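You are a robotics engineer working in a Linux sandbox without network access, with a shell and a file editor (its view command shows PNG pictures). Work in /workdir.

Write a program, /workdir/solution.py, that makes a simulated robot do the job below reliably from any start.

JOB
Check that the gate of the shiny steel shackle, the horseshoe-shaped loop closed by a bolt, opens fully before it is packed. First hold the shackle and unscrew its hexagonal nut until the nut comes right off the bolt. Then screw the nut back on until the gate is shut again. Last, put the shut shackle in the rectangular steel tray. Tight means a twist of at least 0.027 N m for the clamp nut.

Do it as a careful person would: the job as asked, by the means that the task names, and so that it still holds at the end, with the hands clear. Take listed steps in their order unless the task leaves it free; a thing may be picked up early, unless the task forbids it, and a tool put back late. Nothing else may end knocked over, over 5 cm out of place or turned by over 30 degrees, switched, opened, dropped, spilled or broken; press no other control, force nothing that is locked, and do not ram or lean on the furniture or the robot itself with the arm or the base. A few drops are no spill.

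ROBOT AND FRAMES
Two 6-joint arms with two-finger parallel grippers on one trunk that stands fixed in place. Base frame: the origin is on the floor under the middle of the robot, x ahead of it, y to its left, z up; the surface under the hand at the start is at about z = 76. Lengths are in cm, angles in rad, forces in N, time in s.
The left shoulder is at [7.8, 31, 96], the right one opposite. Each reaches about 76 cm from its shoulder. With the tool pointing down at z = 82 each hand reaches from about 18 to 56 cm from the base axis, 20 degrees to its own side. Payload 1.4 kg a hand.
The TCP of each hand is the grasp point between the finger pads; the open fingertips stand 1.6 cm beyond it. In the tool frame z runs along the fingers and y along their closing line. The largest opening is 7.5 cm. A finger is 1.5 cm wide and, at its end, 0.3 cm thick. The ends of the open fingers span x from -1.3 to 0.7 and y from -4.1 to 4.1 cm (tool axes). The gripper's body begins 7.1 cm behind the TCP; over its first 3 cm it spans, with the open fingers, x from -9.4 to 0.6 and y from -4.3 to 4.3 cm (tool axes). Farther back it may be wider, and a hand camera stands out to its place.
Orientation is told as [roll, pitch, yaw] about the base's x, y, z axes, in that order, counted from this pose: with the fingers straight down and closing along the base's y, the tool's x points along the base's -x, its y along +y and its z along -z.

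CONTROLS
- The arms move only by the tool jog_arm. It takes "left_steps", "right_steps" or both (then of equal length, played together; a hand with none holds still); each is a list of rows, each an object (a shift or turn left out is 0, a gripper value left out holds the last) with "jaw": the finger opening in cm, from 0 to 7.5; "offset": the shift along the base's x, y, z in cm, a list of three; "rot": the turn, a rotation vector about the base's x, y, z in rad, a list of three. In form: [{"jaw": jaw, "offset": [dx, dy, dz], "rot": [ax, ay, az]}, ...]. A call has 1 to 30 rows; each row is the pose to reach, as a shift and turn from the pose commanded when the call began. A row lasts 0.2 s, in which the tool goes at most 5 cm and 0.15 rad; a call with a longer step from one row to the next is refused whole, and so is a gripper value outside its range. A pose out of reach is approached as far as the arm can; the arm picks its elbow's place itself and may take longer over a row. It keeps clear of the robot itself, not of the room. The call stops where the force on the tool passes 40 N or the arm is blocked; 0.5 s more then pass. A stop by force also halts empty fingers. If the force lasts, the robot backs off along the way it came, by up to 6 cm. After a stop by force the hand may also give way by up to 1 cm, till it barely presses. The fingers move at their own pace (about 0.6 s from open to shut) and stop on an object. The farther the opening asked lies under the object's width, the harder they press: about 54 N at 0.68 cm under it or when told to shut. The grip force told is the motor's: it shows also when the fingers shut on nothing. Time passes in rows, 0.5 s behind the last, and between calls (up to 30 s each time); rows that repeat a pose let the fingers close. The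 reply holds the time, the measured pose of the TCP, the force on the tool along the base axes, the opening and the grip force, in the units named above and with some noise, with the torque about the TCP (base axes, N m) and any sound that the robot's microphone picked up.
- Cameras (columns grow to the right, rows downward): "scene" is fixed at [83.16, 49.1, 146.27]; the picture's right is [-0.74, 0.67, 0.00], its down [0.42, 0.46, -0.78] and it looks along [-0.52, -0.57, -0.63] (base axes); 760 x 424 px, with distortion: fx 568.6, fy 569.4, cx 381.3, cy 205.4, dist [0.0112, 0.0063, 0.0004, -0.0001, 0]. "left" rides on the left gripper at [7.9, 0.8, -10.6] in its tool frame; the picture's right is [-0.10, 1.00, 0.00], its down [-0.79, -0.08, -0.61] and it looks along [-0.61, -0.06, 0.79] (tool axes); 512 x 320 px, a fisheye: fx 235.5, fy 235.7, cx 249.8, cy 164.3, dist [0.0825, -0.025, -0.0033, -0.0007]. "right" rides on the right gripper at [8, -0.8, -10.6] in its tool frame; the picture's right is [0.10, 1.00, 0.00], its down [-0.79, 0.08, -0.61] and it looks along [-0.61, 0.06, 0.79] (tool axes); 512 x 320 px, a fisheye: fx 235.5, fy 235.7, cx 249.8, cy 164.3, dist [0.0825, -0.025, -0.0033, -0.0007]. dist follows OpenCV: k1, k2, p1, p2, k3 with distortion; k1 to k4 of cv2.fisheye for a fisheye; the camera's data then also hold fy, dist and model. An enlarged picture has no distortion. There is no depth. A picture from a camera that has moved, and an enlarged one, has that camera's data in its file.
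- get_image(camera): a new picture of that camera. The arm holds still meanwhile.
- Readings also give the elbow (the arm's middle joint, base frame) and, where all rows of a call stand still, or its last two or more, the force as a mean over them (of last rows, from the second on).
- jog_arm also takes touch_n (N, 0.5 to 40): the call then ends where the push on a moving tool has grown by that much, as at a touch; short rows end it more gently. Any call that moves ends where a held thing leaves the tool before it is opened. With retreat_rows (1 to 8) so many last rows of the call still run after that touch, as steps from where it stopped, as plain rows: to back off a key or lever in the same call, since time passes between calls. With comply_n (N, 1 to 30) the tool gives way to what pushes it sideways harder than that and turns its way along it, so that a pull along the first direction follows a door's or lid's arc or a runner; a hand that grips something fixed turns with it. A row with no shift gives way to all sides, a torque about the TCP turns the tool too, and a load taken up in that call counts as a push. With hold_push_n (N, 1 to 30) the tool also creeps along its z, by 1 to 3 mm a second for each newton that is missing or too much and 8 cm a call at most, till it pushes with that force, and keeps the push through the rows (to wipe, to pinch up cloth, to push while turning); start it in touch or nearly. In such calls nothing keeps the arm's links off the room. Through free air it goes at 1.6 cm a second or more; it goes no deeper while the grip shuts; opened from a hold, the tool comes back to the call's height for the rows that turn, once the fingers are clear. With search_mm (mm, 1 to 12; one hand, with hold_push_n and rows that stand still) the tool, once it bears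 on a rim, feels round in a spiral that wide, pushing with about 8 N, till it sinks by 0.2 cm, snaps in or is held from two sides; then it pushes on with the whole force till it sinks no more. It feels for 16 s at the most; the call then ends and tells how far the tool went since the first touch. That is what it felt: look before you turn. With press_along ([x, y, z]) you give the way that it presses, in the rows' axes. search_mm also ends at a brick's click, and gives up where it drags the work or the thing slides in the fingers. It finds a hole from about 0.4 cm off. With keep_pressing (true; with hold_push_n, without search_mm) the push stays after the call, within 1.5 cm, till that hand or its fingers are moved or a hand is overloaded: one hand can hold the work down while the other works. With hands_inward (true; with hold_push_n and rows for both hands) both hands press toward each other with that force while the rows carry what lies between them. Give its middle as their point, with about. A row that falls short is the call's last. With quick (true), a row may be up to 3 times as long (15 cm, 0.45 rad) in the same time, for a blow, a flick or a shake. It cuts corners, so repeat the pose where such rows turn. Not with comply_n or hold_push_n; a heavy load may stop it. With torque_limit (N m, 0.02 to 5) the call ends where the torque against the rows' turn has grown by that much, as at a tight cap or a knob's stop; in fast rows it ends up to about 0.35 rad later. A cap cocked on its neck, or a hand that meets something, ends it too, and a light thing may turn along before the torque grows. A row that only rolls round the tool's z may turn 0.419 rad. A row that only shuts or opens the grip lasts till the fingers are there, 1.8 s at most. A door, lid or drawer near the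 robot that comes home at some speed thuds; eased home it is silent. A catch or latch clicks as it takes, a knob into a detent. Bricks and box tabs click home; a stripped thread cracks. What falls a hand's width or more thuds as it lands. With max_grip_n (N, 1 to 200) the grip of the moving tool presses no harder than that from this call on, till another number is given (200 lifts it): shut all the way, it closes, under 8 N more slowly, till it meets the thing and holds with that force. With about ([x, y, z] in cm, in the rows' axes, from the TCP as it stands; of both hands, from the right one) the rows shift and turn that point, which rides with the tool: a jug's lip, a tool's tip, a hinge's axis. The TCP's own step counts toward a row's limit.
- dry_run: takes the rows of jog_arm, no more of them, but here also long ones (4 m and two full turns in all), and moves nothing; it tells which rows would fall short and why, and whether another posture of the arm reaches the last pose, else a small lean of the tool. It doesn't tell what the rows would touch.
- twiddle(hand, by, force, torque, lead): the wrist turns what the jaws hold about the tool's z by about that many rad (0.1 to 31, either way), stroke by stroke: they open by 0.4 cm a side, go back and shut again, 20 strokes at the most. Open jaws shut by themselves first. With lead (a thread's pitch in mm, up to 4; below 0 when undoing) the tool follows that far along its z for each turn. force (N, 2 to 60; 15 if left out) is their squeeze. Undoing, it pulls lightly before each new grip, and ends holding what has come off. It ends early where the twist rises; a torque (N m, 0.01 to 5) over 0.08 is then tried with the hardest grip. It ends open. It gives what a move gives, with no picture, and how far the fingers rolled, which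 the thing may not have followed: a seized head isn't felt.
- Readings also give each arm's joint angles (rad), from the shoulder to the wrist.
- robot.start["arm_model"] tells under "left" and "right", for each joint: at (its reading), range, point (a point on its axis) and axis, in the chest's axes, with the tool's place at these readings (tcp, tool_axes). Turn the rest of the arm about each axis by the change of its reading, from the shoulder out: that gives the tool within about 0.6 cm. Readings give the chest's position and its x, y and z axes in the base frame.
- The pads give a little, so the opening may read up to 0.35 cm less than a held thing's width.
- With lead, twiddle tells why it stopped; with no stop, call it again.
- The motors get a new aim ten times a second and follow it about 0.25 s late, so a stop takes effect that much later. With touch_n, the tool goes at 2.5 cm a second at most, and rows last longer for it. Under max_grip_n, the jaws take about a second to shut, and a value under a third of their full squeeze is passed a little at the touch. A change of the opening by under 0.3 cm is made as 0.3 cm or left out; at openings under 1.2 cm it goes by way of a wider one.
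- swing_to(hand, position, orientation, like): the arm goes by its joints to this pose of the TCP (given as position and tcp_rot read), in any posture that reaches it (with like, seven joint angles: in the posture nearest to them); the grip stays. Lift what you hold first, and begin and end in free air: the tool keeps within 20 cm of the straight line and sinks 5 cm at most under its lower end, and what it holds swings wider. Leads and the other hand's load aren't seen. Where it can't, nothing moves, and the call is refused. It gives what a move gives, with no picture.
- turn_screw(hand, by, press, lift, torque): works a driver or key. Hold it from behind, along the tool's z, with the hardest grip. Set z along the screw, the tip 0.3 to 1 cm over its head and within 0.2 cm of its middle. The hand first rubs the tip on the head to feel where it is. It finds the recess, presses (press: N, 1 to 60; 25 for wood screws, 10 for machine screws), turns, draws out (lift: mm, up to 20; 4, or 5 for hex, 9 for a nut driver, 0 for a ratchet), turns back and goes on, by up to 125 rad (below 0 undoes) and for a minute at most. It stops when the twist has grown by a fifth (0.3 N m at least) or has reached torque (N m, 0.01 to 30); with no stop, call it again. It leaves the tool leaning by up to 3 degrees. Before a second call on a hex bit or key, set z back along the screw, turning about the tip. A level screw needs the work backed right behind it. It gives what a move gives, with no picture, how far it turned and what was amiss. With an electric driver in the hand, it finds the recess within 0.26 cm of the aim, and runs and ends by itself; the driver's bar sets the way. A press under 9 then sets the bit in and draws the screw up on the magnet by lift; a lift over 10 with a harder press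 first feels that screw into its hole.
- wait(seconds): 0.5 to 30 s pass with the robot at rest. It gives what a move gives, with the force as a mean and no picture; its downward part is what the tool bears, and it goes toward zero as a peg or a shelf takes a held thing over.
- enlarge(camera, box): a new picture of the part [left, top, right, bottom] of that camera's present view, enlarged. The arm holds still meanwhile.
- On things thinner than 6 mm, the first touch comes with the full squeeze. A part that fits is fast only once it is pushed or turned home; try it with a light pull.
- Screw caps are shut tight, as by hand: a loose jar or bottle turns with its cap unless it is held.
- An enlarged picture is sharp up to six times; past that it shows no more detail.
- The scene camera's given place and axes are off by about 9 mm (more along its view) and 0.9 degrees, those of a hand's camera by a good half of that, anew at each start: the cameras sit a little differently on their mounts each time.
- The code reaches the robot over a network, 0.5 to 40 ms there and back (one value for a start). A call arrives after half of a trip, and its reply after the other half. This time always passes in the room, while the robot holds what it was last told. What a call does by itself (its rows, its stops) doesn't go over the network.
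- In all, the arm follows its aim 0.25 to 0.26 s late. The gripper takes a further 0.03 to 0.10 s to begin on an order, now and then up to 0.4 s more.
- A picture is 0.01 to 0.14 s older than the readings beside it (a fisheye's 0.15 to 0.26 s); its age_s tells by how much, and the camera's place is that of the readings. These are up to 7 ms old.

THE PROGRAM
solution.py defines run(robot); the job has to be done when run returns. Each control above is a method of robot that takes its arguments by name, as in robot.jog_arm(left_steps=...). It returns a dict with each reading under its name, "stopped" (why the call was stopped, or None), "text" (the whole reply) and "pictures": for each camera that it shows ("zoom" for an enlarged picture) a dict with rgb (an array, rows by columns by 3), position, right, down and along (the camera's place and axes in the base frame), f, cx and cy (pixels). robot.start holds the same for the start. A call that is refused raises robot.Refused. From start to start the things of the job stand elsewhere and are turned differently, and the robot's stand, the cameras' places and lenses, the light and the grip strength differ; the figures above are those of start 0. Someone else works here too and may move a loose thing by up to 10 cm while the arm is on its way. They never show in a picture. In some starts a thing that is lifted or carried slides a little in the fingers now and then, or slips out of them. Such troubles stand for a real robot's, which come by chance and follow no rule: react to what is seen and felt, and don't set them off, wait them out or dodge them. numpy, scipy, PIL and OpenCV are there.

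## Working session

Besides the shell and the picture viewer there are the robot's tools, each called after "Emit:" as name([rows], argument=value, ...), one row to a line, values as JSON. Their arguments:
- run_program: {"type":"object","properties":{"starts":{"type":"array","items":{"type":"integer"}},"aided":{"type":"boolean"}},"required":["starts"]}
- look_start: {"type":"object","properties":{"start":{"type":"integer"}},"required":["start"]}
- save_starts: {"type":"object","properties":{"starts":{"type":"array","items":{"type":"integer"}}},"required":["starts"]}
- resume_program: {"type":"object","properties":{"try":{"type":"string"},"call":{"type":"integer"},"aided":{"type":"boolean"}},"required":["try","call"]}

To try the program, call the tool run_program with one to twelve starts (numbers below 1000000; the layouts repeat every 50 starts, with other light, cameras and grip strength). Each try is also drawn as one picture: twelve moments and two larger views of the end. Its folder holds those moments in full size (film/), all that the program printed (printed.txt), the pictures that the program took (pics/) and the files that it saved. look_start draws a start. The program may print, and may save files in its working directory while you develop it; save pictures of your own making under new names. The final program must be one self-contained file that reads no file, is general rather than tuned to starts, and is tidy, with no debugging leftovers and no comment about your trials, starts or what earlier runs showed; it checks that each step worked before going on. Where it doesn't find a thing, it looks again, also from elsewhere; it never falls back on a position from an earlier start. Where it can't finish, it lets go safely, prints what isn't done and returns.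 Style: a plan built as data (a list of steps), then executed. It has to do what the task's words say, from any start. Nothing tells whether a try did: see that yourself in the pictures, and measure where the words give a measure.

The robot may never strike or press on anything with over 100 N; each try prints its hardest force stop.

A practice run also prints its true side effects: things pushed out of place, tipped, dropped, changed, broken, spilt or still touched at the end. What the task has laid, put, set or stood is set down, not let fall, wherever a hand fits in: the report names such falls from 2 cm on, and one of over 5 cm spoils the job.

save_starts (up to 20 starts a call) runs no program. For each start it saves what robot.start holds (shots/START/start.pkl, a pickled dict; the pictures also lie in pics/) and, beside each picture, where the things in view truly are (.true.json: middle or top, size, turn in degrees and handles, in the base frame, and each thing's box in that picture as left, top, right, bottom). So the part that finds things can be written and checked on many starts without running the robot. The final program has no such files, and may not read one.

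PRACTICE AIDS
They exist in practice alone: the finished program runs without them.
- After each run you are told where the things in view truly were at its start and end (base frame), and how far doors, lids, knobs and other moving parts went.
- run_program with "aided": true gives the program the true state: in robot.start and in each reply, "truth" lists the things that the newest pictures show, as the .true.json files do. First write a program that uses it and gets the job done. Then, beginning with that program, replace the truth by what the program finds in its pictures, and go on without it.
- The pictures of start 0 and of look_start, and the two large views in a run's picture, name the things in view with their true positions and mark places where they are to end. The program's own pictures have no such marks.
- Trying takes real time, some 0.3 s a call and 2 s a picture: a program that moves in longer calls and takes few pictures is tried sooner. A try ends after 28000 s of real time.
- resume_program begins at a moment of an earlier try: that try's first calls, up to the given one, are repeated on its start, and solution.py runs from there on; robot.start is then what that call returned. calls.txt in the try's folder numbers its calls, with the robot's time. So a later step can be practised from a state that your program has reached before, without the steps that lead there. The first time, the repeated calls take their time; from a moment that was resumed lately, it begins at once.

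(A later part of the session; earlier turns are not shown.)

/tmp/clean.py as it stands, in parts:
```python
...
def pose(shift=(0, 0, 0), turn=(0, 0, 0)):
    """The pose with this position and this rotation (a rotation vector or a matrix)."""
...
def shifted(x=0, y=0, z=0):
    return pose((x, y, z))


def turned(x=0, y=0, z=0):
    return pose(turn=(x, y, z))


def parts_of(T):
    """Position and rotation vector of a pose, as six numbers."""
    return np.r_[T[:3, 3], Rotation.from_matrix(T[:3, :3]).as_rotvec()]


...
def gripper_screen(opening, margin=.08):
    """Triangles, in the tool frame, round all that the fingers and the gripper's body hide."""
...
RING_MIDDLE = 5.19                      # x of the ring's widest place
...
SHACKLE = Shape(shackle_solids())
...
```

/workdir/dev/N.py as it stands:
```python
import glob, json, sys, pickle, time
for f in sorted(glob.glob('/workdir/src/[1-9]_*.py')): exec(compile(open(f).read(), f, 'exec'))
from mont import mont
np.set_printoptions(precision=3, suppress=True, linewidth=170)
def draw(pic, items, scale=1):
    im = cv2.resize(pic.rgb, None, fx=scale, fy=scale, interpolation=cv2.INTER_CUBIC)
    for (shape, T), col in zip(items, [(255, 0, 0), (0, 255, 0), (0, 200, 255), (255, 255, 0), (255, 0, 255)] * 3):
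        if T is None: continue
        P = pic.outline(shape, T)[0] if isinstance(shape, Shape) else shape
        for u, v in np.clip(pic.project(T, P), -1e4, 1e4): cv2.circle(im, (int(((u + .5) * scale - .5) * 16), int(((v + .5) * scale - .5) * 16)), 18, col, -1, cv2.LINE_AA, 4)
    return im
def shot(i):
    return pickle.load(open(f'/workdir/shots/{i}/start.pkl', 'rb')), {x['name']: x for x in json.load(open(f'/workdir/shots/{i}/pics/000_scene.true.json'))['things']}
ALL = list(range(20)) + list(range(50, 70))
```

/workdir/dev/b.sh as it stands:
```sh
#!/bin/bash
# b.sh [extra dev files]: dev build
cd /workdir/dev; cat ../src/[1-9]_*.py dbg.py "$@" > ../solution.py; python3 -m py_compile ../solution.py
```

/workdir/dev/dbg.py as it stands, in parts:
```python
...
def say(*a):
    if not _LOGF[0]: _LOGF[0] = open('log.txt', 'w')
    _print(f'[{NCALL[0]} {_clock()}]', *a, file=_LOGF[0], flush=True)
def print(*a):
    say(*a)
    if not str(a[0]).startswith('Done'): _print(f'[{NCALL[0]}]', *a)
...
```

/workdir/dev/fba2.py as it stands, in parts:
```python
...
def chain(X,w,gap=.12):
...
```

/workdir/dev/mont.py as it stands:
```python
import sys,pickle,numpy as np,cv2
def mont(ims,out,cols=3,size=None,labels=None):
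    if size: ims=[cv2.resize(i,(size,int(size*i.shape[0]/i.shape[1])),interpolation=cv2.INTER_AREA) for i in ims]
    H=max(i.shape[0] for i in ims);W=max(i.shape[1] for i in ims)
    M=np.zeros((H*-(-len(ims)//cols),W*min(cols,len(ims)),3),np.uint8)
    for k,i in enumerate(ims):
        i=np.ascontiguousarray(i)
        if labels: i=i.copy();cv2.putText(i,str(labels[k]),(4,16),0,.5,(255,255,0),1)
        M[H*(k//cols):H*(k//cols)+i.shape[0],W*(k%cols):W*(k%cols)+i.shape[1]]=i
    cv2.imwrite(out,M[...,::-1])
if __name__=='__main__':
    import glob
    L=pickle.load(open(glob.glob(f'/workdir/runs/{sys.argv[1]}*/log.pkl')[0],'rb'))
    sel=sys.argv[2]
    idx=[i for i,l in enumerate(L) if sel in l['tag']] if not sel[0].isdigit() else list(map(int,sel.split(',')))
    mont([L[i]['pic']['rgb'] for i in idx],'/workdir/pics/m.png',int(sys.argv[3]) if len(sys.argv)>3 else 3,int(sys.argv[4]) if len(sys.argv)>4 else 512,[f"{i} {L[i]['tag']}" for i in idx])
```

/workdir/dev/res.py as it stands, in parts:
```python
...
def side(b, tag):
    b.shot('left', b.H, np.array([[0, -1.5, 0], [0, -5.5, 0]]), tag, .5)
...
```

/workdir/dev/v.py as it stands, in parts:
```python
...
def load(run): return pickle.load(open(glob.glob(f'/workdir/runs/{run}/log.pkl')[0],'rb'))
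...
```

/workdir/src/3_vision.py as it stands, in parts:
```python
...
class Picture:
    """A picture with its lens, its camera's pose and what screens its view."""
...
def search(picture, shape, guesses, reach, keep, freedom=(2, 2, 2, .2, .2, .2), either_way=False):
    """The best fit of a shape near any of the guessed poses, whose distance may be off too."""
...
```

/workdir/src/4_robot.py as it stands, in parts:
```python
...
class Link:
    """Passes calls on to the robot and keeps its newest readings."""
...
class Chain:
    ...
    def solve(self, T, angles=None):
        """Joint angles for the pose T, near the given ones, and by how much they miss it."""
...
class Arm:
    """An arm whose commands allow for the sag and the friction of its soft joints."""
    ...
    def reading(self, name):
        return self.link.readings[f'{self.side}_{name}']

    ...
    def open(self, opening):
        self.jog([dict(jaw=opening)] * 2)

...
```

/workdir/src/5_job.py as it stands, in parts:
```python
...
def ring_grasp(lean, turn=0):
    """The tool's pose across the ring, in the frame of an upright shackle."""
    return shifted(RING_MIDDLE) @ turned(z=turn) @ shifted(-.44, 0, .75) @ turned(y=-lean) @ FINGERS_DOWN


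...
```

View /workdir/pics/m.png

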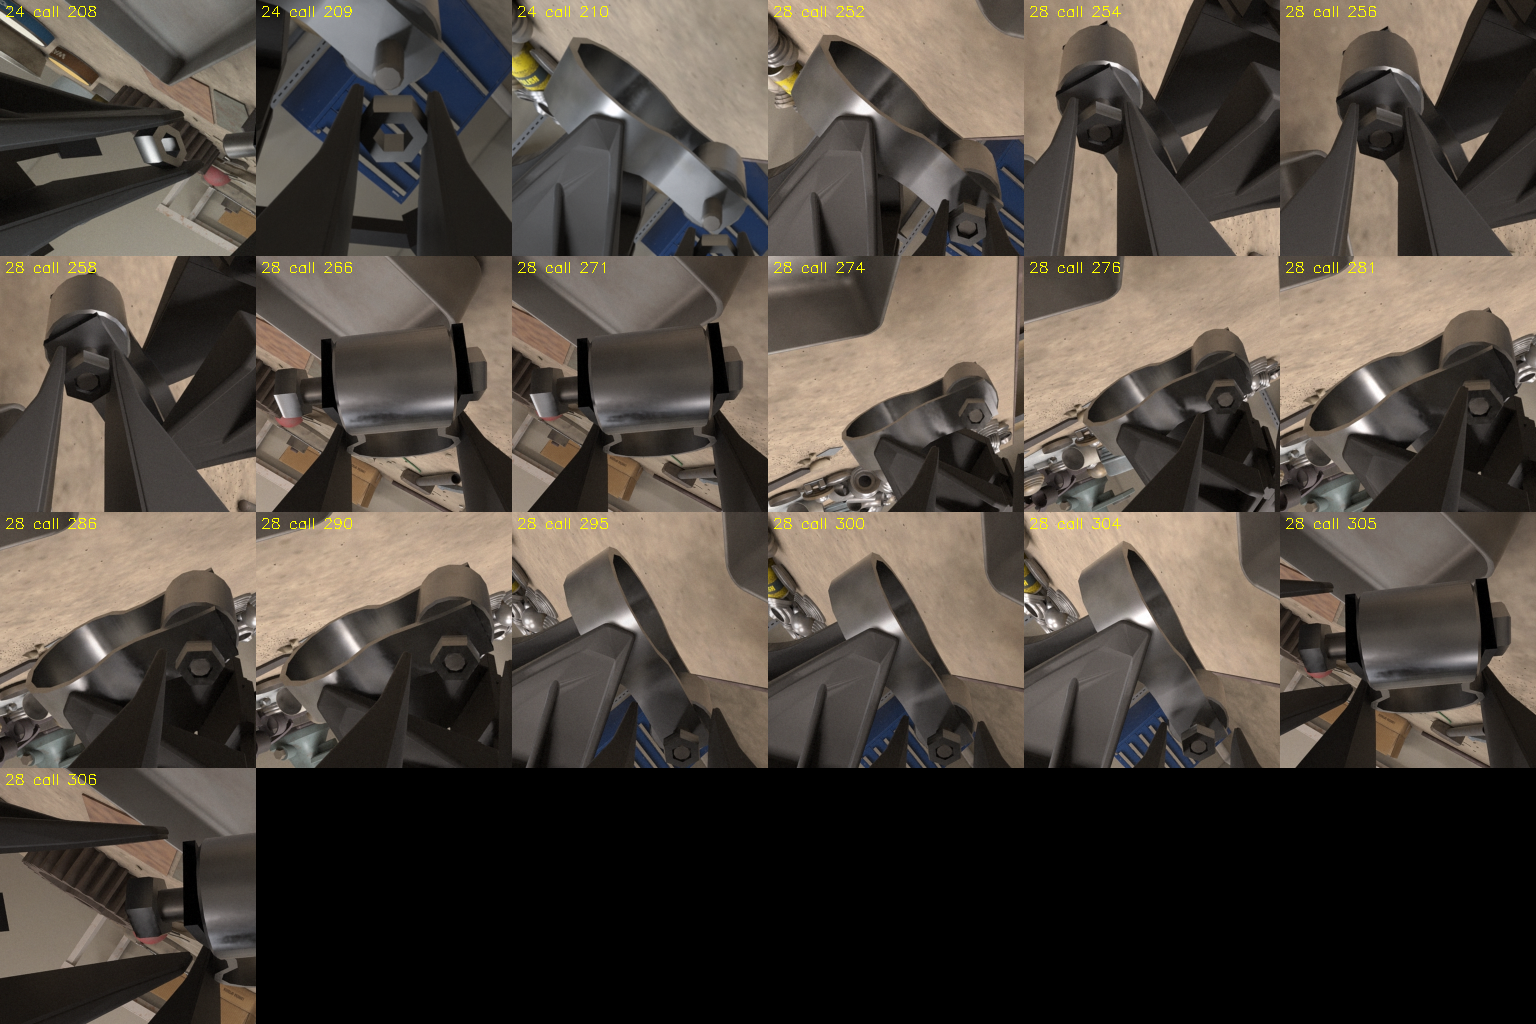

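```bash
cd /workdir; cp solution.py /tmp/solution_047.py; cat > solution.py <<'E'
def run(robot):
    print(robot.start['text'])
    for c in ('left','right','scene'): robot.get_image(camera=c)
E
```

```text
(no output)
```

Emit:
resume_program(try="047_start28", call=261)

```text
start 28: the program ran to its end; ended at 358 s after 3 calls; force stops 0; side effects: gate clamp is still touched; gate clamp/cap is still touched; picture: runs/048_start28/film.png
truly, at the start (base frame, cm): gate clamp middle [64.1, 9.7, 77.4], turned 0.0 degrees; steel tray middle [45.0, -11.3, 78.0], turned 14.0 degrees; clamp nut middle [60.8, 7.5, 77.6], turned 0.0 degrees; rusty plate middle [54.0, -37.3, 76.1], turned -135.0 degrees; scrap plate middle [60.4, -30.9, 76.1], turned -135.0 degrees; angle iron middle [66.5, -25.3, 77.7], turned 126.0 degrees
truly, at the end (base frame, cm): gate clamp middle [54.5, 0.0, 86.4], turned -44.0 degrees; steel tray middle [45.0, -11.3, 78.0], turned 14.0 degrees; clamp nut middle [50.4, 0.5, 88.1], turned -121.0 degrees; stone chip middle [71.7, -19.9, 76.7], turned -78.0 degrees; stone chip middle [77.9, -15.0, 76.3], turned -170.0 degrees; stone chip middle [70.0, -23.3, 76.8], turned -104.0 degrees; angle iron middle [66.5, -25.3, 77.7], turned 126.0 degrees; stone chip middle [74.3, -20.2, 76.4], turned -62.0 degrees; stone chip middle [82.6, -10.7, 76.4], turned 155.0 degrees; stone chip middle [74.5, -23.7, 76.3], turned -29.0 degrees; stone chip middle [78.4, -20.7, 76.3], turned -85.0 degrees; scrap plate middle [60.4, -30.9, 76.1], turned -135.0 degrees; stone chip middle [72.6, -26.3, 76.5], turned -125.0 degrees; stone chip middle [77.5, -23.8, 76.3], turned -46.0 degrees; stone chip middle [83.4, -17.7, 76.2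], turned -117.0 degrees; stone chip middle [75.6, -28.2, 76.4], turned -41.0 degrees
clock: 358.1
left_position: [55.89, -0.73, 87.12]
left_tcp_rot: [-0.7, -0.524, -0.349]
left_contact_force: [1.3, 2.4, -0.8]
left_moment: [-0.04, -0.15, -0.12]
left_grip_width: 5.61
left_grasp_force: 60.1
left_joint angles: [0.37, 1.129, 0.0, 0.707, 0.768, 0.881, 0.024]
left_elbow: [30.09, 20.69, 107.29]
right_position: [49.98, -0.6, 87.44]
right_tcp_rot: [-0.957, -0.476, 1.99]
right_contact_force: [1.9, -4.5, -6.6]
right_moment: [0.13, 0.06, -0.13]
right_grip_width: 3.23
right_grasp_force: 0.1
right_joint angles: [0.635, 0.506, 0.0, 2.061, -0.457, 1.489, -1.056]
right_elbow: [17.9, -21.2, 119.11]
right joints allow a turn about the tool's z of: [3.142, -0.873]
chest position: [0.01, 0.01, 95.97]
chest axes: [[1.0, 0.0, 0.0], [0.0, 1.0, 0.0], [0.0, 0.0, 1.0]]
```

```bash
cd /workdir; cp /tmp/solution_047.py solution.py; ls runs/048_start28/pics | tail; cd dev; python3 - <<'E'
import glob,cv2
from mont import mont
F=sorted(glob.glob('/workdir/runs/048_start28/pics/*.png'))[-3:]
mont([cv2.imread(f)[...,::-1] for f in F],'../pics/m.png',2,800,[f[-14:] for f in F])
E
```

```text
298_left.json
298_left.png
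299_right.json
299_right.png
300_scene.json
300_scene.png
```

View /workdir/pics/m.png

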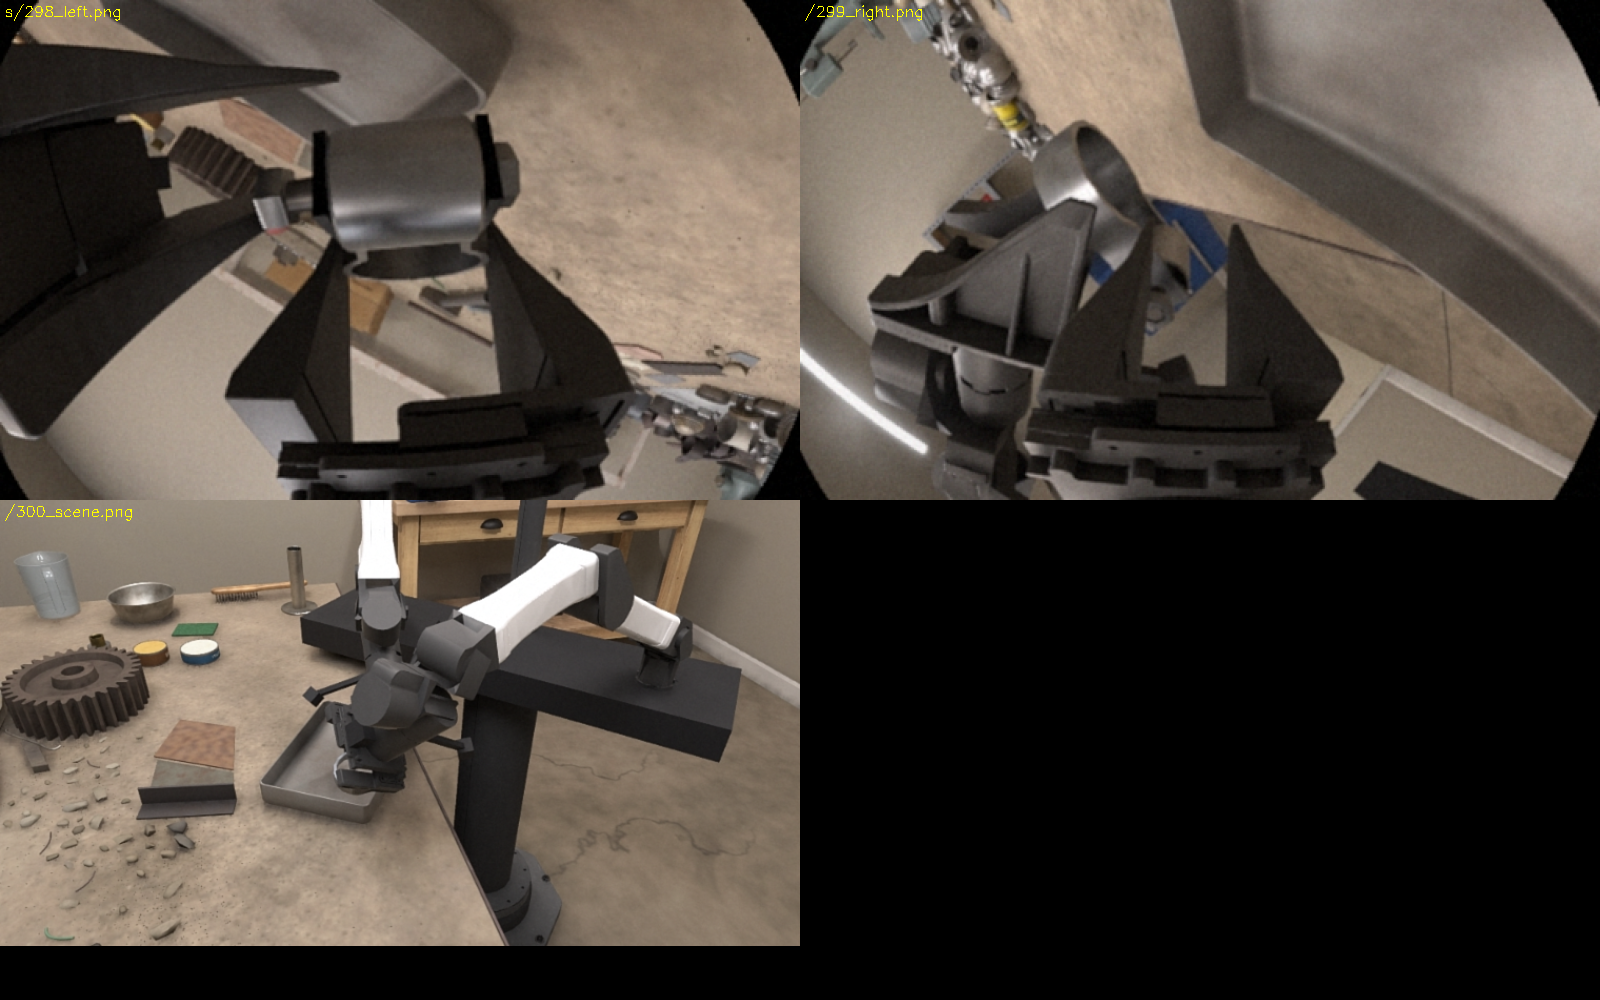

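```bash
cd /workdir/dev; cat > x14.py <<'E'
# log every move of the turner / holder
_follow = Arm.follow
def follow(self, poses, touching=False, **o):
    j = JOB[0]; other = [a for a in j.arms if a is not self][0]; o0 = other.tool; t0 = self.tool
    try: return _follow(self, poses, touching, **o)
    finally:
        want = self.chain.solve(poses[-1], self.angles)[0]
        say('      MV', self.side[0], len(poses), 'T' if touching else '-', 'miss', parts_of(inv(poses[-1]) @ self.tool)[:3].round(2), 'q', ((want - self.angles) * 1000).round(), 'sag', (self.sag * 1000).round(),
            'F', np.round(self.reading('contact_force')), 'other', (other.tool - o0)[:3, 3].round(2))
Arm.follow = follow
E
./b.sh x14.py
```

```text
(no output)
```

Emit:
run_program(starts=[28,27,23])

```text
start 28: the program ran to its end; ended at 633 s after 397 calls; force stops 0; side effects: none; picture: runs/049_start28/film.png
truly, at the start (base frame, cm): gate clamp middle [64.1, 9.7, 77.4], turned 0.0 degrees; steel tray middle [45.0, -11.3, 78.0], turned 14.0 degrees; clamp nut middle [60.8, 7.5, 77.6], turned 0.0 degrees; rusty plate middle [54.0, -37.3, 76.1], turned -135.0 degrees; scrap plate middle [60.4, -30.9, 76.1], turned -135.0 degrees; angle iron middle [66.5, -25.3, 77.7], turned 126.0 degrees
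truly, at the end (base frame, cm): gate clamp middle [46.3, -12.1, 77.8], turned -49.0 degrees; steel tray middle [45.0, -11.3, 78.0], turned 14.0 degrees; rusty plate middle [54.0, -37.3, 76.1], turned -135.0 degrees; polish tin middle [29.0, -62.9, 77.4], turned -135.0 degrees; clamp nut middle [42.5, -11.1, 78.0], turned 131.0 degrees; scrap plate middle [60.4, -30.9, 76.1], turned -135.0 degrees; cement flake middle [61.4, -52.8, 76.1], turned 26.0 degrees; cement flake middle [63.2, -49.6, 76.2], turned 3.0 degrees; wax tin middle [35.7, -71.1, 77.7], turned -135.0 degrees; cement flake middle [65.5, -44.2, 76.2], turned -32.0 degrees; cement flake middle [66.8, -42.1, 76.1], turned -5.0 degrees; gear wheel middle [56.0, -65.9, 80.0], turned -135.0 degrees; angle iron middle [66.5, -25.3, 77.7], turned 126.0 degrees; cement flake middle [67.3, -51.0, 76.2], turned -10.0 degrees; cement flake middle [70.2, -34.9, 76.2], turned -46.0 degrees; stone chip middle [71.2, -39.6, 76.4], turned -112.0 degrees
[397] real 772 cpu 62

start 27: the program ran to its end; ended at 652 s after 432 calls; force stops 0; side effects: none; picture: runs/049_start27/film.png
truly, at the start (base frame, cm): gate clamp middle [57.1, 9.6, 77.4], turned 0.0 degrees; steel tray middle [39.7, -11.5, 78.0], turned 6.0 degrees; rusty plate middle [46.9, -37.3, 76.1], turned -135.0 degrees; scrap plate middle [53.3, -30.9, 76.1], turned -135.0 degrees; angle iron middle [59.4, -25.3, 77.7], turned 126.0 degrees; stone chip middle [63.0, -23.3, 76.8], turned -104.0 degrees; stone chip middle [64.6, -20.0, 76.7], turned -78.0 degrees; stone chip middle [67.2, -20.2, 76.4], turned -62.0 degrees; stone chip middle [65.5, -26.3, 76.5], turned -125.0 degrees
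truly, at the end (base frame, cm): gate clamp middle [40.4, -12.1, 77.8], turned -50.0 degrees; steel tray middle [39.7, -11.5, 78.0], turned 6.0 degrees; rusty plate middle [46.9, -37.3, 76.1], turned -135.0 degrees; scrap plate middle [53.3, -30.9, 76.1], turned -135.0 degrees; cement flake middle [56.1, -49.7, 76.2], turned 3.0 degrees; polish tin middle [21.9, -62.9, 77.4], turned -135.0 degrees; clamp nut middle [36.6, -10.9, 78.0], turned 130.0 degrees; cement flake middle [58.4, -44.2, 76.2], turned -32.0 degrees; cement flake middle [59.8, -42.1, 76.1], turned -5.0 degrees; angle iron middle [59.4, -25.3, 77.7], turned 126.0 degrees; gear wheel middle [48.9, -65.9, 80.0], turned -135.0 degrees; cement flake middle [60.2, -51.0, 76.2], turned -10.0 degrees; stone chip middle [64.1, -39.6, 76.4], turned -112.0 degrees; wax tin middle [28.6, -71.1, 77.7], turned -135.0 degrees; cement flake middle [62.8, -49.2, 76.2], turned -24.0 degrees; stone chip middle [63.0, -23.3, 76.8], turned -104.0 degrees
[432] real 753 cpu 60

start 23: the program ran to its end; ended at 634 s after 419 calls; force stops 0; side effects: none; picture: runs/049_start23/film.png
truly, at the start (base frame, cm): gate clamp middle [57.1, 2.6, 77.4], turned 0.0 degrees; steel tray middle [43.4, -13.9, 78.0], turned 156.0 degrees; clamp nut middle [53.8, 0.4, 77.6], turned 0.0 degrees; rusty plate middle [46.9, -44.4, 76.1], turned -135.0 degrees; scrap plate middle [53.3, -38.0, 76.1], turned -135.0 degrees; angle iron middle [59.4, -32.4, 77.7], turned 126.0 degrees; stone chip middle [63.0, -30.4, 76.8], turned -104.0 degrees; stone chip middle [64.6, -27.0, 76.7], turned -78.0 degrees
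truly, at the end (base frame, cm): gate clamp middle [42.4, -13.2, 77.8], turned -49.0 degrees; steel tray middle [43.4, -13.9, 78.0], turned 156.0 degrees; rusty plate middle [46.9, -44.4, 76.1], turned -135.0 degrees; scrap plate middle [53.3, -38.0, 76.1], turned -135.0 degrees; clamp nut middle [38.6, -12.2, 78.0], turned 131.0 degrees; angle iron middle [59.4, -32.4, 77.7], turned 126.0 degrees; cement flake middle [58.4, -51.3, 76.2], turned -32.0 degrees; cement flake middle [56.2, -56.7, 76.2], turned 3.0 degrees; stone chip middle [63.0, -30.4, 76.8], turned -104.0 degrees; stone chip middle [64.1, -46.7, 76.4], turned -112.0 degrees; stone chip middle [65.5, -33.4, 76.5], turned -125.0 degrees; polish tin middle [21.9, -70.0, 77.4], turned -135.0 degrees; stone chip middle [64.6, -27.0, 76.7], turned -78.0 degrees; cement flake middle [62.8, -56.3, 76.2], turned -24.0 degrees; stone chip middle [68.4, -41.3, 76.4], turned -121.0 degrees; stone chip middle [67.8, -47.2, 76.4], turned -36.0 degrees
[419] real 725 cpu 46
```

```bash
cd /workdir; cp /tmp/solution_047.py solution.py; sed -n '/SLIPON True/,$p' runs/049_start28/log.txt | head -62 | sed -E 's/ +/ /g; s#[a-z_]+/##g; s/\. / /g; s/\.\]/]/g' | cut -c1-170
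```

```text
[224 329.0] SLIPON True [-0.023 -0.002 -3.461]
[225 334.9] MV r 24 T miss [-0.01 -0.33 -0.07] q [ -2 4 -4 -11 -0 7] sag [ 2 -1 4 -3 3 -1] F [ 1 -2 2] other [0.31 0.25 0.07]
[226 334.9] #81 sight 50 0.57 d [-0.213 -0.077 -0.526 -0.006 -0.001 -0.009]
[226 334.9] bearing [ 0.028 -3.388 2.13 ]
[227 336.8] MV r 6 T miss [-0.24 -0.21 0.2 ] q [ -2 -9 -1 8 -11 -2] sag [ 2 -1 4 -3 3 -1] F [ 3 1 -3] other [-0.67 -0.57 0 ]
[228 336.8] #82 sight 50 0.57 d [ 0.213 -0.275 0.053 0 -0.009 -0.003]
[228 336.8] bearing [ 0.03 -3.389 2.127]
[229 338.5] MV r 5 T miss [ 0.06 -0.08 -0.15] q [-1 7 -7 -2 -2 1] sag [ 2 -1 4 -3 3 -1] F [-4 -2 2] other [0.54 0.5 0.03]
[230 338.5] #83 sight 50 0.58 d [-0.264 0.229 -0.059 0.001 -0 0.007]
[230 338.5] bearing [ 0.035 -3.369 2.129]
[230 338.5] PULL False .00/.02
[230 338.5] Done: start the nut on the thread again.
[230 338.5] STEP screw the nut down
[232 345.8] MV r 27 - miss [0.16 0.22 0.1 ] q [-1 -6 -0 1 -5 0] sag [ 1 -5 3 -3 0 -1] F [ 0 -0 -1] other [-0.05 -0.04 0 ]
[233 346.5] MV r 1 - miss [ 0.06 -0.02 0 ] q [ 2 -0 -2 4 4 -0] sag [ 2 -5 2 -0 3 -1] F [ 4 4 -2] other [-0.01 0.01 0.01]
[234 346.5] #84 sight 50 0.65 d [ 0.359 -0.091 0.728 0.009 0.013 0.001]
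[234 346.5] bearing [ 0.659 -3.844 -0.999]
[235 347.9] MV r 3 - miss [-0.07 0.08 -0 ] q [-3 0 -2 3 -4 -1] sag [ 0 -5 1 1 0 -2] F [ 1 2 -4] other [ 0 -0.01 0 ]
[236 347.9] #85 sight 50 0.66 d [ 0.223 0.036 -0.166 -0.006 -0.001 0 ]
[236 347.9] bearing [ 0.356 -4.235 -1 ]
[237 348.7] MV r 1 - miss [-0.06 0 -0.03] q [-0 1 -4 6 2 5] sag [ 0 -4 -1 5 1 1] F [-0 1 -0] other [-0.01 -0.01 0 ]
[238 348.7] #86 sight 50 0.65 d [-0.028 0.055 -0.051 -0 0.001 0.001]
[238 348.7] bearing [ 0.094 -4.271 -1.005]
[239 348.7] #87 check_hold 50 0.72 d [-0.001 -0 -0.009 -0.001 -0.002 -0 ]
[239 348.7] HELD [-0.281 0.001 -0.17 0.001 0.179 -0.001] 5.61 59.6
[240 348.7] #88 NUT 0.59 [-0.001 -3.431 -0.001 0 0.348 -0.001]
[242 359.6] MV r 27 T miss [ 0.03 -0.43 -0.03] q [ -2 3 0 -22 4 10] sag [ 0 -4 -1 5 1 1] F [ 0 -1 1] other [0.09 0.02 0.11]
[242 359.6] TURNED False -3.356 1.55 5.61
[244 366.7] MV r 27 - miss [ 0.03 -0.02 0 ] q [-2 -0 4 -7 -7 -3] sag [-1 -5 1 1 -3 -1] F [2 0 2] other [-0.03 -0.07 0 ]
[245 367.4] MV r 1 - miss [ 0.08 0 -0.04] q [ 1 1 -2 -1 -1 2] sag [-0 -4 0 0 -3 1] F [ 2 0 -0] other [-0.01 -0.01 0 ]
[246 367.4] #89 sight 50 0.66 d [-0.211 0.014 0.019 -0 -0.004 0.004]
[246 367.4] bearing [ 0.241 -3.985 -0.998]
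[247 368.4] MV r 1 - miss [ 0.12 0.38 -0.03] q [-0 -0 -7 -1 4 1] sag [-0 -4 -4 0 -1 2] F [ 0 -0 -4] other [ 0 -0.01 0 ]
[248 369.1] MV r 1 - miss [0.15 0.11 0.01] q [ 1 -2 -1 -1 -1 0] sag [ 0 -5 -5 -1 -2 2] F [-3 -2 -1] other [-0.01 0 0 ]
[249 369.9] MV r 1 - miss [-0.09 -0.02 0.05] q [-1 -1 3 -2 2 -0] sag [-0 -6 -3 -2 -0 2] F [-1 -1 -4] other [ 0 -0.01 0 ]
[250 369.9] #90 sight 50 0.64 d [-0.016 0.068 0.2 0.004 -0.001 -0.002]
[250 369.9] bearing [ 0.115 -4.057 -1.001]
[251 369.9] #91 check_hold 50 0.71 d [ 0 0.001 -0.006 0 -0.001 0 ]
[251 369.9] HELD [-0.281 0.002 -0.17 0.001 0.178 -0.001] 5.61 59.6
[252 369.9] #92 NUT 0.57 [-0.002 -3.355 -0.003 0 0.37 -0.001]
[254 378.8] MV r 27 T miss [-0.12 -0.6 -0.03] q [ -1 3 -2 -27 2 11] sag [-0 -6 -3 -2 -0 2] F [-1 -1 2] other [-0.01 0.08 0.1 ]
[254 378.8] TURNED False -3.28 1.55 5.61
[256 385.9] MV r 27 - miss [0.03 0.02 0.1 ] q [ 0 -4 7 -7 -1 -4] sag [-0 -8 1 -6 -1 -1] F [2 1 0] other [-0.03 -0.05 0 ]
[257 386.7] MV r 1 - miss [-0.13 -0.18 -0.02] q [ 0 2 3 -3 3 2] sag [ 0 -7 3 -8 1 0] F [ 4 2 -0] other [0 0 0]
[258 387.4] MV r 1 - miss [-0.09 -0.27 -0.03] q [-0 1 -1 11 -5 -3] sag [ 0 -6 2 -1 -2 -1] F [ 0 -1 2] other [-0.01 0 0.01]
[259 388.1] MV r 1 - miss [ 0.06 -0.06 -0.03] q [ 2 1 -1 1 3 -1] sag [ 1 -5 2 -0 -0 -2] F [-2 -1 1] other [0 0 0]
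[260 388.1] #93 sight 50 0.63 d [ 0.125 -0.016 -0.215 -0.003 0.002 -0.004]
[260 388.1] bearing [ 0.18 -3.866 -1.004]
[261 389.0] MV r 1 - miss [-0.03 -0.1 0.02] q [ 3 -0 -0 5 7 2] sag [ 3 -5 2 2 4 -1] F [ 4 2 -2] other [ 0 -0.01 0.01]
[262 389.0] #94 sight 50 0.64 d [-0.117 -0.046 0.035 -0.001 -0.001 -0 ]
[262 389.0] bearing [ 0.159 -3.903 -1.001]
[263 389.0] #95 check_hold 50 0.72 d [-0.001 0 -0.004 -0 -0.001 -0 ]
[263 389.0] HELD [-0.282 0.002 -0.168 0 0.177 -0.001] 5.61 59.7
[264 389.0] #96 NUT 0.57 [-0.002 -3.278 -0.003 0 0.374 -0.001]
[266 401.2] MV r 27 T miss [ 0.03 -0.54 -0.11] q [ -4 6 -7 -16 -2 10] sag [ 3 -5 2 2 4 -1] F [ 0 -1 2] other [-0.13 -0.06 0.05]
[266 401.2] TURNED False -3.203 1.55 5.61
[268 408.5] MV r 27 - miss [0.02 0.21 0.05] q [-3 -3 -4 7 -5 -1] sag [ 1 -7 -1 6 1 -1] F [2 1 2] other [-0.02 -0.03 0 ]
[269 409.4] MV r 1 - miss [ 0.32 0.23 -0.09] q [ 4 1 -3 -12 3 3] sag [ 4 -6 -2 -1 3 1] F [ 4 3 -3] other [-0.01 -0.01 -0.01]
[270 410.1] MV r 1 - miss [-0.07 0.05 0.04] q [-1 -1 -0 2 1 -1] sag [ 3 -7 -3 1 3 0] F [-3 -4 1] other [0 0 0.01]
[271 410.1] #97 sight 50 0.64 d [-0.028 0.085 0.152 0.005 0 -0 ]
[271 410.1] bearing [ 0.089 -3.783 -1.002]
[272 410.1] #98 check_hold 50 0.73 d [-0 0 -0.003 -0 -0 -0 ]
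```

```bash
cd /workdir/dev; cat > rec.py <<'E'
from N import *
d='/workdir/runs/047_start28'
st=pickle.load(open(sorted(glob.glob('/workdir/runs/049_start28/state_*'),key=lambda f:int(f.split('_')[-1][:-4]))[6],'rb'))
class Rb: start=st['start']
link=Link(Rb); arms=[Arm(link,s) for s in('left','right')]
told=[a.camera.mount for a in arms]; mounts=[v[2] for v in st['arms']]
C=''.join(l.split()[3][0] for l in open(d+'/calls.txt') if l[0].isdigit()); Z=sorted(glob.glob(d+'/pics/*_zoom.png'))
held=st['job']['held']; tl=None
for k in list(range(34,40))+list(range(205,465)):
    if C[k-1]!='e': continue
    f=Z[C[:k].count('e')-1]; J=json.load(open(f[:-3]+'json')); J['rgb']=cv2.imread(f)[...,::-1]
    cam=pose(J['position'],np.column_stack([J[a] for a in('right','down','along')]))
    tools=[cam@inv(t) for t in told]
    i=0 if tools[0][1,2]<0.1 else 1
    if i==0:
        tl=tools[0]
        p=Picture(J,mounts[0],[gripper_screen(5.6)])
        if C[k-2]=='e' and C[k]!='e': continue
        fit=search(p,SHACKLE,[held],50,2)
        if fit.score<.5: fit=search(p,SHACKLE,[held@shifted(RING_MIDDLE)@turned(y=y)@shifted(-RING_MIDDLE) for y in np.arange(-4,5)*.1],50,4)
        if fit.score>.5: held=fit.pose
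        print(k,'L',f'{fit.score:.2f}',parts_of(ring_grasp(.55)@held@shifted(RING_MIDDLE))[[0,2,4]].round(2),'bolt',held[:3,3].round(2))
    else:
        q=arms[1].chain.solve(tools[1])[0]; print(k,'R q7',q[5].round(2),end='; ')
E
python3 rec.py
```

```text
34 L 0.35 [ 4.91 -0.17  0.18] bolt [ 4.2   0.01 -2.6 ]
36 L 0.72 [ 4.99 -0.08  0.2 ] bolt [ 4.04 -0.07 -2.69]
39 L 0.73 [ 4.94 -0.04  0.2 ] bolt [ 4.05 -0.03 -2.75]
205 R q7 -1.05; 207 R q7 -1.05; 210 L 0.73 [ 4.98 -0.05  0.13] bolt [ 4.27 -0.09 -2.45]
211 R q7 -0.77; 212 L 0.07 [ 4.98 -0.05  0.13] bolt [ 4.27 -0.09 -2.45]
213 R q7 -0.77; 214 R q7 -0.77; 216 L 0.74 [ 4.98 -0.05  0.13] bolt [ 4.27 -0.09 -2.44]
217 R q7 -0.77; 218 L 0.22 [ 4.98 -0.05  0.13] bolt [ 4.27 -0.09 -2.44]
219 R q7 -0.77; 222 R q7 -0.72; 226 R q7 -0.73; 228 R q7 -0.73; 233 R q7 -0.77; 235 R q7 -0.78; 239 L 0.74 [ 4.98 -0.05  0.12] bolt [ 4.27 -0.09 -2.44]
240 R q7 -0.77; 241 L 0.20 [ 4.98 -0.05  0.12] bolt [ 4.27 -0.09 -2.44]
242 R q7 -0.77; 245 R q7 -0.73; 247 R q7 -0.74; 252 R q7 -0.78; 254 R q7 1.97; 256 R q7 1.97; 258 R q7 1.97; 266 L 0.69 [ 4.99 -0.05  0.13] bolt [ 4.26 -0.09 -2.45]
271 L 0.70 [ 4.99 -0.05  0.13] bolt [ 4.26 -0.09 -2.45]
274 R q7 0.2; 276 R q7 0.32; 281 R q7 0.36; 286 R q7 0.36; 290 R q7 0.36; 295 R q7 -1.07; 300 R q7 -1.07; 304 R q7 -1.07; 305 L 0.70 [ 4.98 -0.05  0.13] bolt [ 4.27 -0.09 -2.44]
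313 R q7 -1.07; 314 L 0.70 [ 4.98 -0.05  0.12] bolt [ 4.27 -0.09 -2.44]
322 R q7 -1.08; 323 L 0.70 [ 4.98 -0.05  0.12] bolt [ 4.28 -0.09 -2.43]
332 R q7 -1.07; 336 R q7 -1.07; 337 L 0.71 [ 4.98 -0.05  0.12] bolt [ 4.28 -0.09 -2.43]
345 R q7 -1.07; 346 L 0.72 [ 4.98 -0.05  0.12] bolt [ 4.28 -0.09 -2.43]
353 R q7 -1.07; 356 R q7 -1.08; 359 R q7 -1.07; 360 L 0.73 [ 4.98 -0.05  0.12] bolt [ 4.28 -0.09 -2.42]
368 R q7 -1.07; 372 R q7 -1.07; 373 L 0.72 [ 4.99 -0.05  0.12] bolt [ 4.28 -0.1  -2.42]
380 R q7 -1.07; 384 R q7 -1.07; 385 L 0.71 [ 4.98 -0.05  0.12] bolt [ 4.28 -0.1  -2.43]
394 R q7 -1.07; 395 L 0.71 [ 4.98 -0.05  0.12] bolt [ 4.28 -0.1  -2.42]
402 R q7 -1.07; 403 L 0.72 [ 4.99 -0.05  0.12] bolt [ 4.28 -0.1  -2.42]
411 R q7 -1.07; 412 L 0.73 [ 4.99 -0.05  0.12] bolt [ 4.28 -0.1  -2.42]
421 R q7 -0.77; 426 R q7 -0.78; 431 R q7 -0.78; 436 R q7 -0.79; 441 R q7 -0.79; 446 R q7 -0.78; 450 R q7 -0.79; 451 L 0.72 [ 4.99 -0.05  0.11] bolt [ 4.31 -0.11 -2.37]
455 R q7 -0.6; 457 L 0.68 [ 5.   -0.05  0.11] bolt [ 4.31 -0.11 -2.37]
460 L 0.71 [ 4.99 -0.05  0.11] bolt [ 4.31 -0.11 -2.37]
```

```bash
cd /workdir/dev; python3 - <<'E'
s=open('rec.py').read()
s=s.replace("list(range(34,40))+list(range(205,465))","list(range(250,306))+list(range(400,458))")
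s=s[:s.index("    if i==0:")]+"    print(k,'LR'[i],tools[i][:3,3].round(2),arms[i].chain.solve(tools[i])[0].round(3))\n"
exec(s)
E
cd ..; cat > solution.py <<'E'
def run(robot):
    print('\n'.join(l for l in robot.start['text'].split('\n') if not l.startswith(('left','chest'))))
E
```

```text
252 R [50.29  0.9  89.82] [ 0.624  0.475  1.996 -0.411  1.434 -0.78 ]
254 R [50.18  1.28 89.33] [ 0.448  0.61   2.081 -0.629  1.254  1.974]
256 R [49.57  0.57 89.51] [ 0.44   0.579  2.119 -0.626  1.25   1.971]
258 R [50.06  1.31 89.34] [ 0.449  0.608  2.083 -0.625  1.251  1.972]
266 L [55.51 -0.15 86.74] [0.363 1.132 0.703 0.804 0.884 0.018]
271 L [55.82 -0.84 87.12] [0.37  1.147 0.668 0.799 0.874 0.025]
274 R [46.68 -3.87 92.66] [ 0.402  0.321  1.977 -0.087  1.115  0.203]
276 R [47.76 -0.85 91.67] [ 0.461  0.391  2.014 -0.321  1.188  0.324]
281 R [47.76  0.48 90.7 ] [ 0.502  0.426  1.988 -0.316  1.256  0.359]
286 R [48.27 -0.1  90.57] [ 0.5    0.424  1.991 -0.315  1.3    0.36 ]
290 R [48.6  -0.42 90.63] [ 0.499  0.421  1.99  -0.314  1.323  0.355]
295 R [50.06 -0.51 90.  ] [ 0.649  0.447  2.045 -0.399  1.53  -1.066]
300 R [49.52  0.22 90.15] [ 0.65   0.438  2.05  -0.397  1.476 -1.07 ]
304 R [49.26  0.62 90.32] [ 0.648  0.433  2.055 -0.405  1.443 -1.072]
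305 L [55.75 -0.91 87.21] [0.371 1.145 0.67  0.798 0.872 0.027]
402 R [49.75  0.59 90.49] [ 0.646  0.442  2.037 -0.398  1.455 -1.071]
403 L [56.01 -0.91 87.58] [0.371 1.137 0.672 0.79  0.879 0.022]
404 L [56.01 -0.91 87.58] [0.371 1.137 0.672 0.79  0.879 0.022]
411 R [49.64  0.86 90.44] [ 0.648  0.445  2.046 -0.424  1.445 -1.068]
412 L [55.99 -0.97 87.65] [0.371 1.135 0.676 0.785 0.875 0.03 ]
413 L [55.99 -0.97 87.65] [0.371 1.135 0.676 0.785 0.875 0.03 ]
421 R [50.02  1.16 91.43] [ 0.629  0.442  2.057 -0.526  1.429 -0.772]
426 R [50.73  1.27 92.31] [ 0.623  0.44   2.014 -0.481  1.428 -0.775]
431 R [51.07  1.04 92.01] [ 0.611  0.449  1.995 -0.451  1.411 -0.785]
436 R [51.26  0.75 91.4 ] [ 0.603  0.463  2.    -0.466  1.408 -0.785]
441 R [51.06 -0.88 89.44] [ 0.592  0.473  2.009 -0.412  1.445 -0.788]
446 R [50.68 -1.16 88.66] [ 0.6    0.478  2.024 -0.417  1.472 -0.775]
450 R [49.45  0.86 89.61] [ 0.622  0.457  2.03  -0.424  1.4   -0.787]
451 L [56.07 -0.65 86.95] [0.373 1.141 0.677 0.792 0.907 0.024]
452 L [56.07 -0.65 86.95] [0.373 1.141 0.677 0.792 0.907 0.024]
455 R [49.57  0.76 89.7 ] [ 0.607  0.457  2.006 -0.4    1.397 -0.603]
457 L [55.54 -0.47 86.73] [0.373 1.141 0.679 0.818 0.906 0.02 ]
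```

Emit:
resume_program(try="047_start28", call=257)

```text
start 28: the program ran to its end; ended at 350 s after 0 calls; force stops 0; side effects: gate clamp is still touched; gate clamp/cap is still touched; picture: runs/050_start28/film.png
truly, at the start (base frame, cm): gate clamp middle [64.1, 9.7, 77.4], turned 0.0 degrees; steel tray middle [45.0, -11.3, 78.0], turned 14.0 degrees; clamp nut middle [60.8, 7.5, 77.6], turned 0.0 degrees; rusty plate middle [54.0, -37.3, 76.1], turned -135.0 degrees; scrap plate middle [60.4, -30.9, 76.1], turned -135.0 degrees; angle iron middle [66.5, -25.3, 77.7], turned 126.0 degrees
truly, at the end (base frame, cm): gate clamp middle [55.5, 0.5, 86.3], turned -43.0 degrees; steel tray middle [45.0, -11.3, 78.0], turned 14.0 degrees; clamp nut middle [51.3, 0.9, 87.8], turned -55.0 degrees; stone chip middle [71.7, -19.9, 76.7], turned -78.0 degrees; stone chip middle [77.9, -15.0, 76.3], turned -170.0 degrees; stone chip middle [70.0, -23.3, 76.8], turned -104.0 degrees; stone chip middle [74.3, -20.2, 76.4], turned -62.0 degrees; angle iron middle [66.5, -25.3, 77.7], turned 126.0 degrees; stone chip middle [82.6, -10.7, 76.4], turned 155.0 degrees; stone chip middle [74.5, -23.7, 76.3], turned -29.0 degrees; stone chip middle [78.4, -20.7, 76.3], turned -85.0 degrees; stone chip middle [72.6, -26.3, 76.5], turned -125.0 degrees; scrap plate middle [60.4, -30.9, 76.1], turned -135.0 degrees; stone chip middle [77.5, -23.8, 76.3], turned -46.0 degrees; stone chip middle [83.4, -17.7, 76.2], turned -117.0 degrees; stone chip middle [75.6, -28.2, 76.4], turned -41.0 degrees
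clock: 350.2
right_position: [50.06, 1.31, 89.34]
right_tcp_rot: [1.031, 0.505, -1.04]
right_contact_force: [-5.4, -5.3, 3.0]
right_moment: [0.03, -0.04, -0.04]
right_grip_width: 1.55
right_grasp_force: 27.8
right_joint angles: [0.449, 0.609, 0.0, 2.082, -0.627, 1.248, 1.972]
right_elbow: [21.4, -22.6, 117.61]
right joints allow a turn about the tool's z of: [0.0, -4.014]
```

Emit:
resume_program(try="047_start28", call=260)

```text
start 28: the program ran to its end; ended at 357 s after 0 calls; force stops 0; side effects: gate clamp is still touched; gate clamp/cap is still touched; picture: runs/051_start28/film.png
truly, at the start (base frame, cm): gate clamp middle [64.1, 9.7, 77.4], turned 0.0 degrees; steel tray middle [45.0, -11.3, 78.0], turned 14.0 degrees; clamp nut middle [60.8, 7.5, 77.6], turned 0.0 degrees; rusty plate middle [54.0, -37.3, 76.1], turned -135.0 degrees; scrap plate middle [60.4, -30.9, 76.1], turned -135.0 degrees; angle iron middle [66.5, -25.3, 77.7], turned 126.0 degrees
truly, at the end (base frame, cm): gate clamp middle [54.5, -0.1, 86.4], turned -44.0 degrees; steel tray middle [45.0, -11.3, 78.0], turned 14.0 degrees; clamp nut middle [50.4, 0.4, 88.0], turned -119.0 degrees; stone chip middle [71.7, -19.9, 76.7], turned -78.0 degrees; stone chip middle [77.9, -15.0, 76.3], turned -170.0 degrees; stone chip middle [70.0, -23.3, 76.8], turned -104.0 degrees; angle iron middle [66.5, -25.3, 77.7], turned 126.0 degrees; stone chip middle [74.3, -20.2, 76.4], turned -62.0 degrees; stone chip middle [82.6, -10.7, 76.4], turned 155.0 degrees; stone chip middle [74.5, -23.7, 76.3], turned -29.0 degrees; stone chip middle [78.4, -20.7, 76.3], turned -85.0 degrees; scrap plate middle [60.4, -30.9, 76.1], turned -135.0 degrees; stone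 chip middle [72.6, -26.3, 76.5], turned -125.0 degrees; stone chip middle [77.5, -23.8, 76.3], turned -46.0 degrees; stone chip middle [83.4, -17.7, 76.2], turned -117.0 degrees; stone chip middle [75.6, -28.2, 76.4], turned -41.0 degrees
clock: 357.4
right_position: [49.97, -0.71, 87.24]
right_tcp_rot: [-0.95, -0.482, 1.979]
right_contact_force: [1.2, -4.5, 0.5]
right_moment: [0.12, 0.17, -0.04]
right_grip_width: 3.25
right_grasp_force: 0.1
right_joint angles: [0.635, 0.508, 0.0, 2.063, -0.457, 1.491, -1.047]
right_elbow: [18.0, -21.2, 119.11]
right joints allow a turn about the tool's z of: [3.142, -0.873]
```

Emit:
resume_program(try="047_start28", call=415)

```text
start 28: the program ran to its end; ended at 622 s after 0 calls; force stops 0; side effects: gate clamp is still touched; gate clamp/cap is still touched; picture: runs/052_start28/film.png
truly, at the start (base frame, cm): gate clamp middle [64.1, 9.7, 77.4], turned 0.0 degrees; steel tray middle [45.0, -11.3, 78.0], turned 14.0 degrees; clamp nut middle [60.8, 7.5, 77.6], turned 0.0 degrees; rusty plate middle [54.0, -37.3, 76.1], turned -135.0 degrees; scrap plate middle [60.4, -30.9, 76.1], turned -135.0 degrees; angle iron middle [66.5, -25.3, 77.7], turned 126.0 degrees
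truly, at the end (base frame, cm): gate clamp middle [54.2, -0.3, 86.8], turned -44.0 degrees; steel tray middle [45.0, -11.3, 78.0], turned 14.0 degrees; clamp nut middle [50.5, 0.6, 88.0], turned 116.0 degrees; stone chip middle [71.7, -19.9, 76.7], turned -78.0 degrees; stone chip middle [70.0, -23.3, 76.8], turned -104.0 degrees; stone chip middle [77.9, -15.0, 76.3], turned -170.0 degrees; angle iron middle [66.5, -25.3, 77.7], turned 126.0 degrees; stone chip middle [74.3, -20.2, 76.4], turned -62.0 degrees; stone chip middle [82.6, -10.7, 76.4], turned 155.0 degrees; stone chip middle [74.5, -23.7, 76.3], turned -29.0 degrees; stone chip middle [78.4, -20.7, 76.3], turned -85.0 degrees; stone chip middle [72.6, -26.3, 76.5], turned -125.0 degrees; scrap plate middle [60.4, -30.9, 76.1], turned -135.0 degrees; stone chip middle [77.5, -23.8, 76.3], turned -46.0 degrees; stone chip middle [83.4, -17.7, 76.2], turned -117.0 degrees; stone chip middle [75.6, -28.2, 76.4], turned -41.0 degrees
clock: 622.1
right_position: [49.51, 0.4, 89.7]
right_tcp_rot: [1.09, -0.209, -0.587]
right_contact_force: [-0.4, -0.7, -0.8]
right_moment: [0.05, -0.02, -0.09]
right_grip_width: 1.55
right_grasp_force: 29.0
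right_joint angles: [0.417, 0.55, 0.0, 1.988, -0.452, 1.164, 1.115]
right_elbow: [20.4, -23.6, 118.51]
right joints allow a turn about the tool's z of: [0.873, -3.142]
stops so far: 1
stopped in row 21 (right hand): the torque grew by the amount asked; the commanded pose is now the measured one
```

```bash
cd /workdir; cp /tmp/solution_047.py solution.py; grep -h '>>' runs/04[359]_*/log.txt runs/036_*/log.txt | sed -E 's/^\[[0-9. ]+\] +//; s/[0-9]+(\.[0-9]+)?/N/g' | sort | uniq -c | sort -rn | cut -c1-260 | head; for s in 23 27 28; do echo $s; grep ' MV r' runs/049_start$s/log.txt | python3 -c "
import sys,re,numpy as np
for l in sys.stdin:
    m=np.array(re.search(r'miss \[(.*?)\]',l).group(1).split(),float)
    if np.linalg.norm(m)>(.75 if ' - miss' in l else 1.2): print(re.sub(r' +',' ',l).replace('. ',' ').strip())"; done
```

```text
     87 >> ['stopped in row N (right hand): the torque grew by the amount asked; the commanded pose is now the measured one']
      1 >> ['heard: thud']
23
27
28
```

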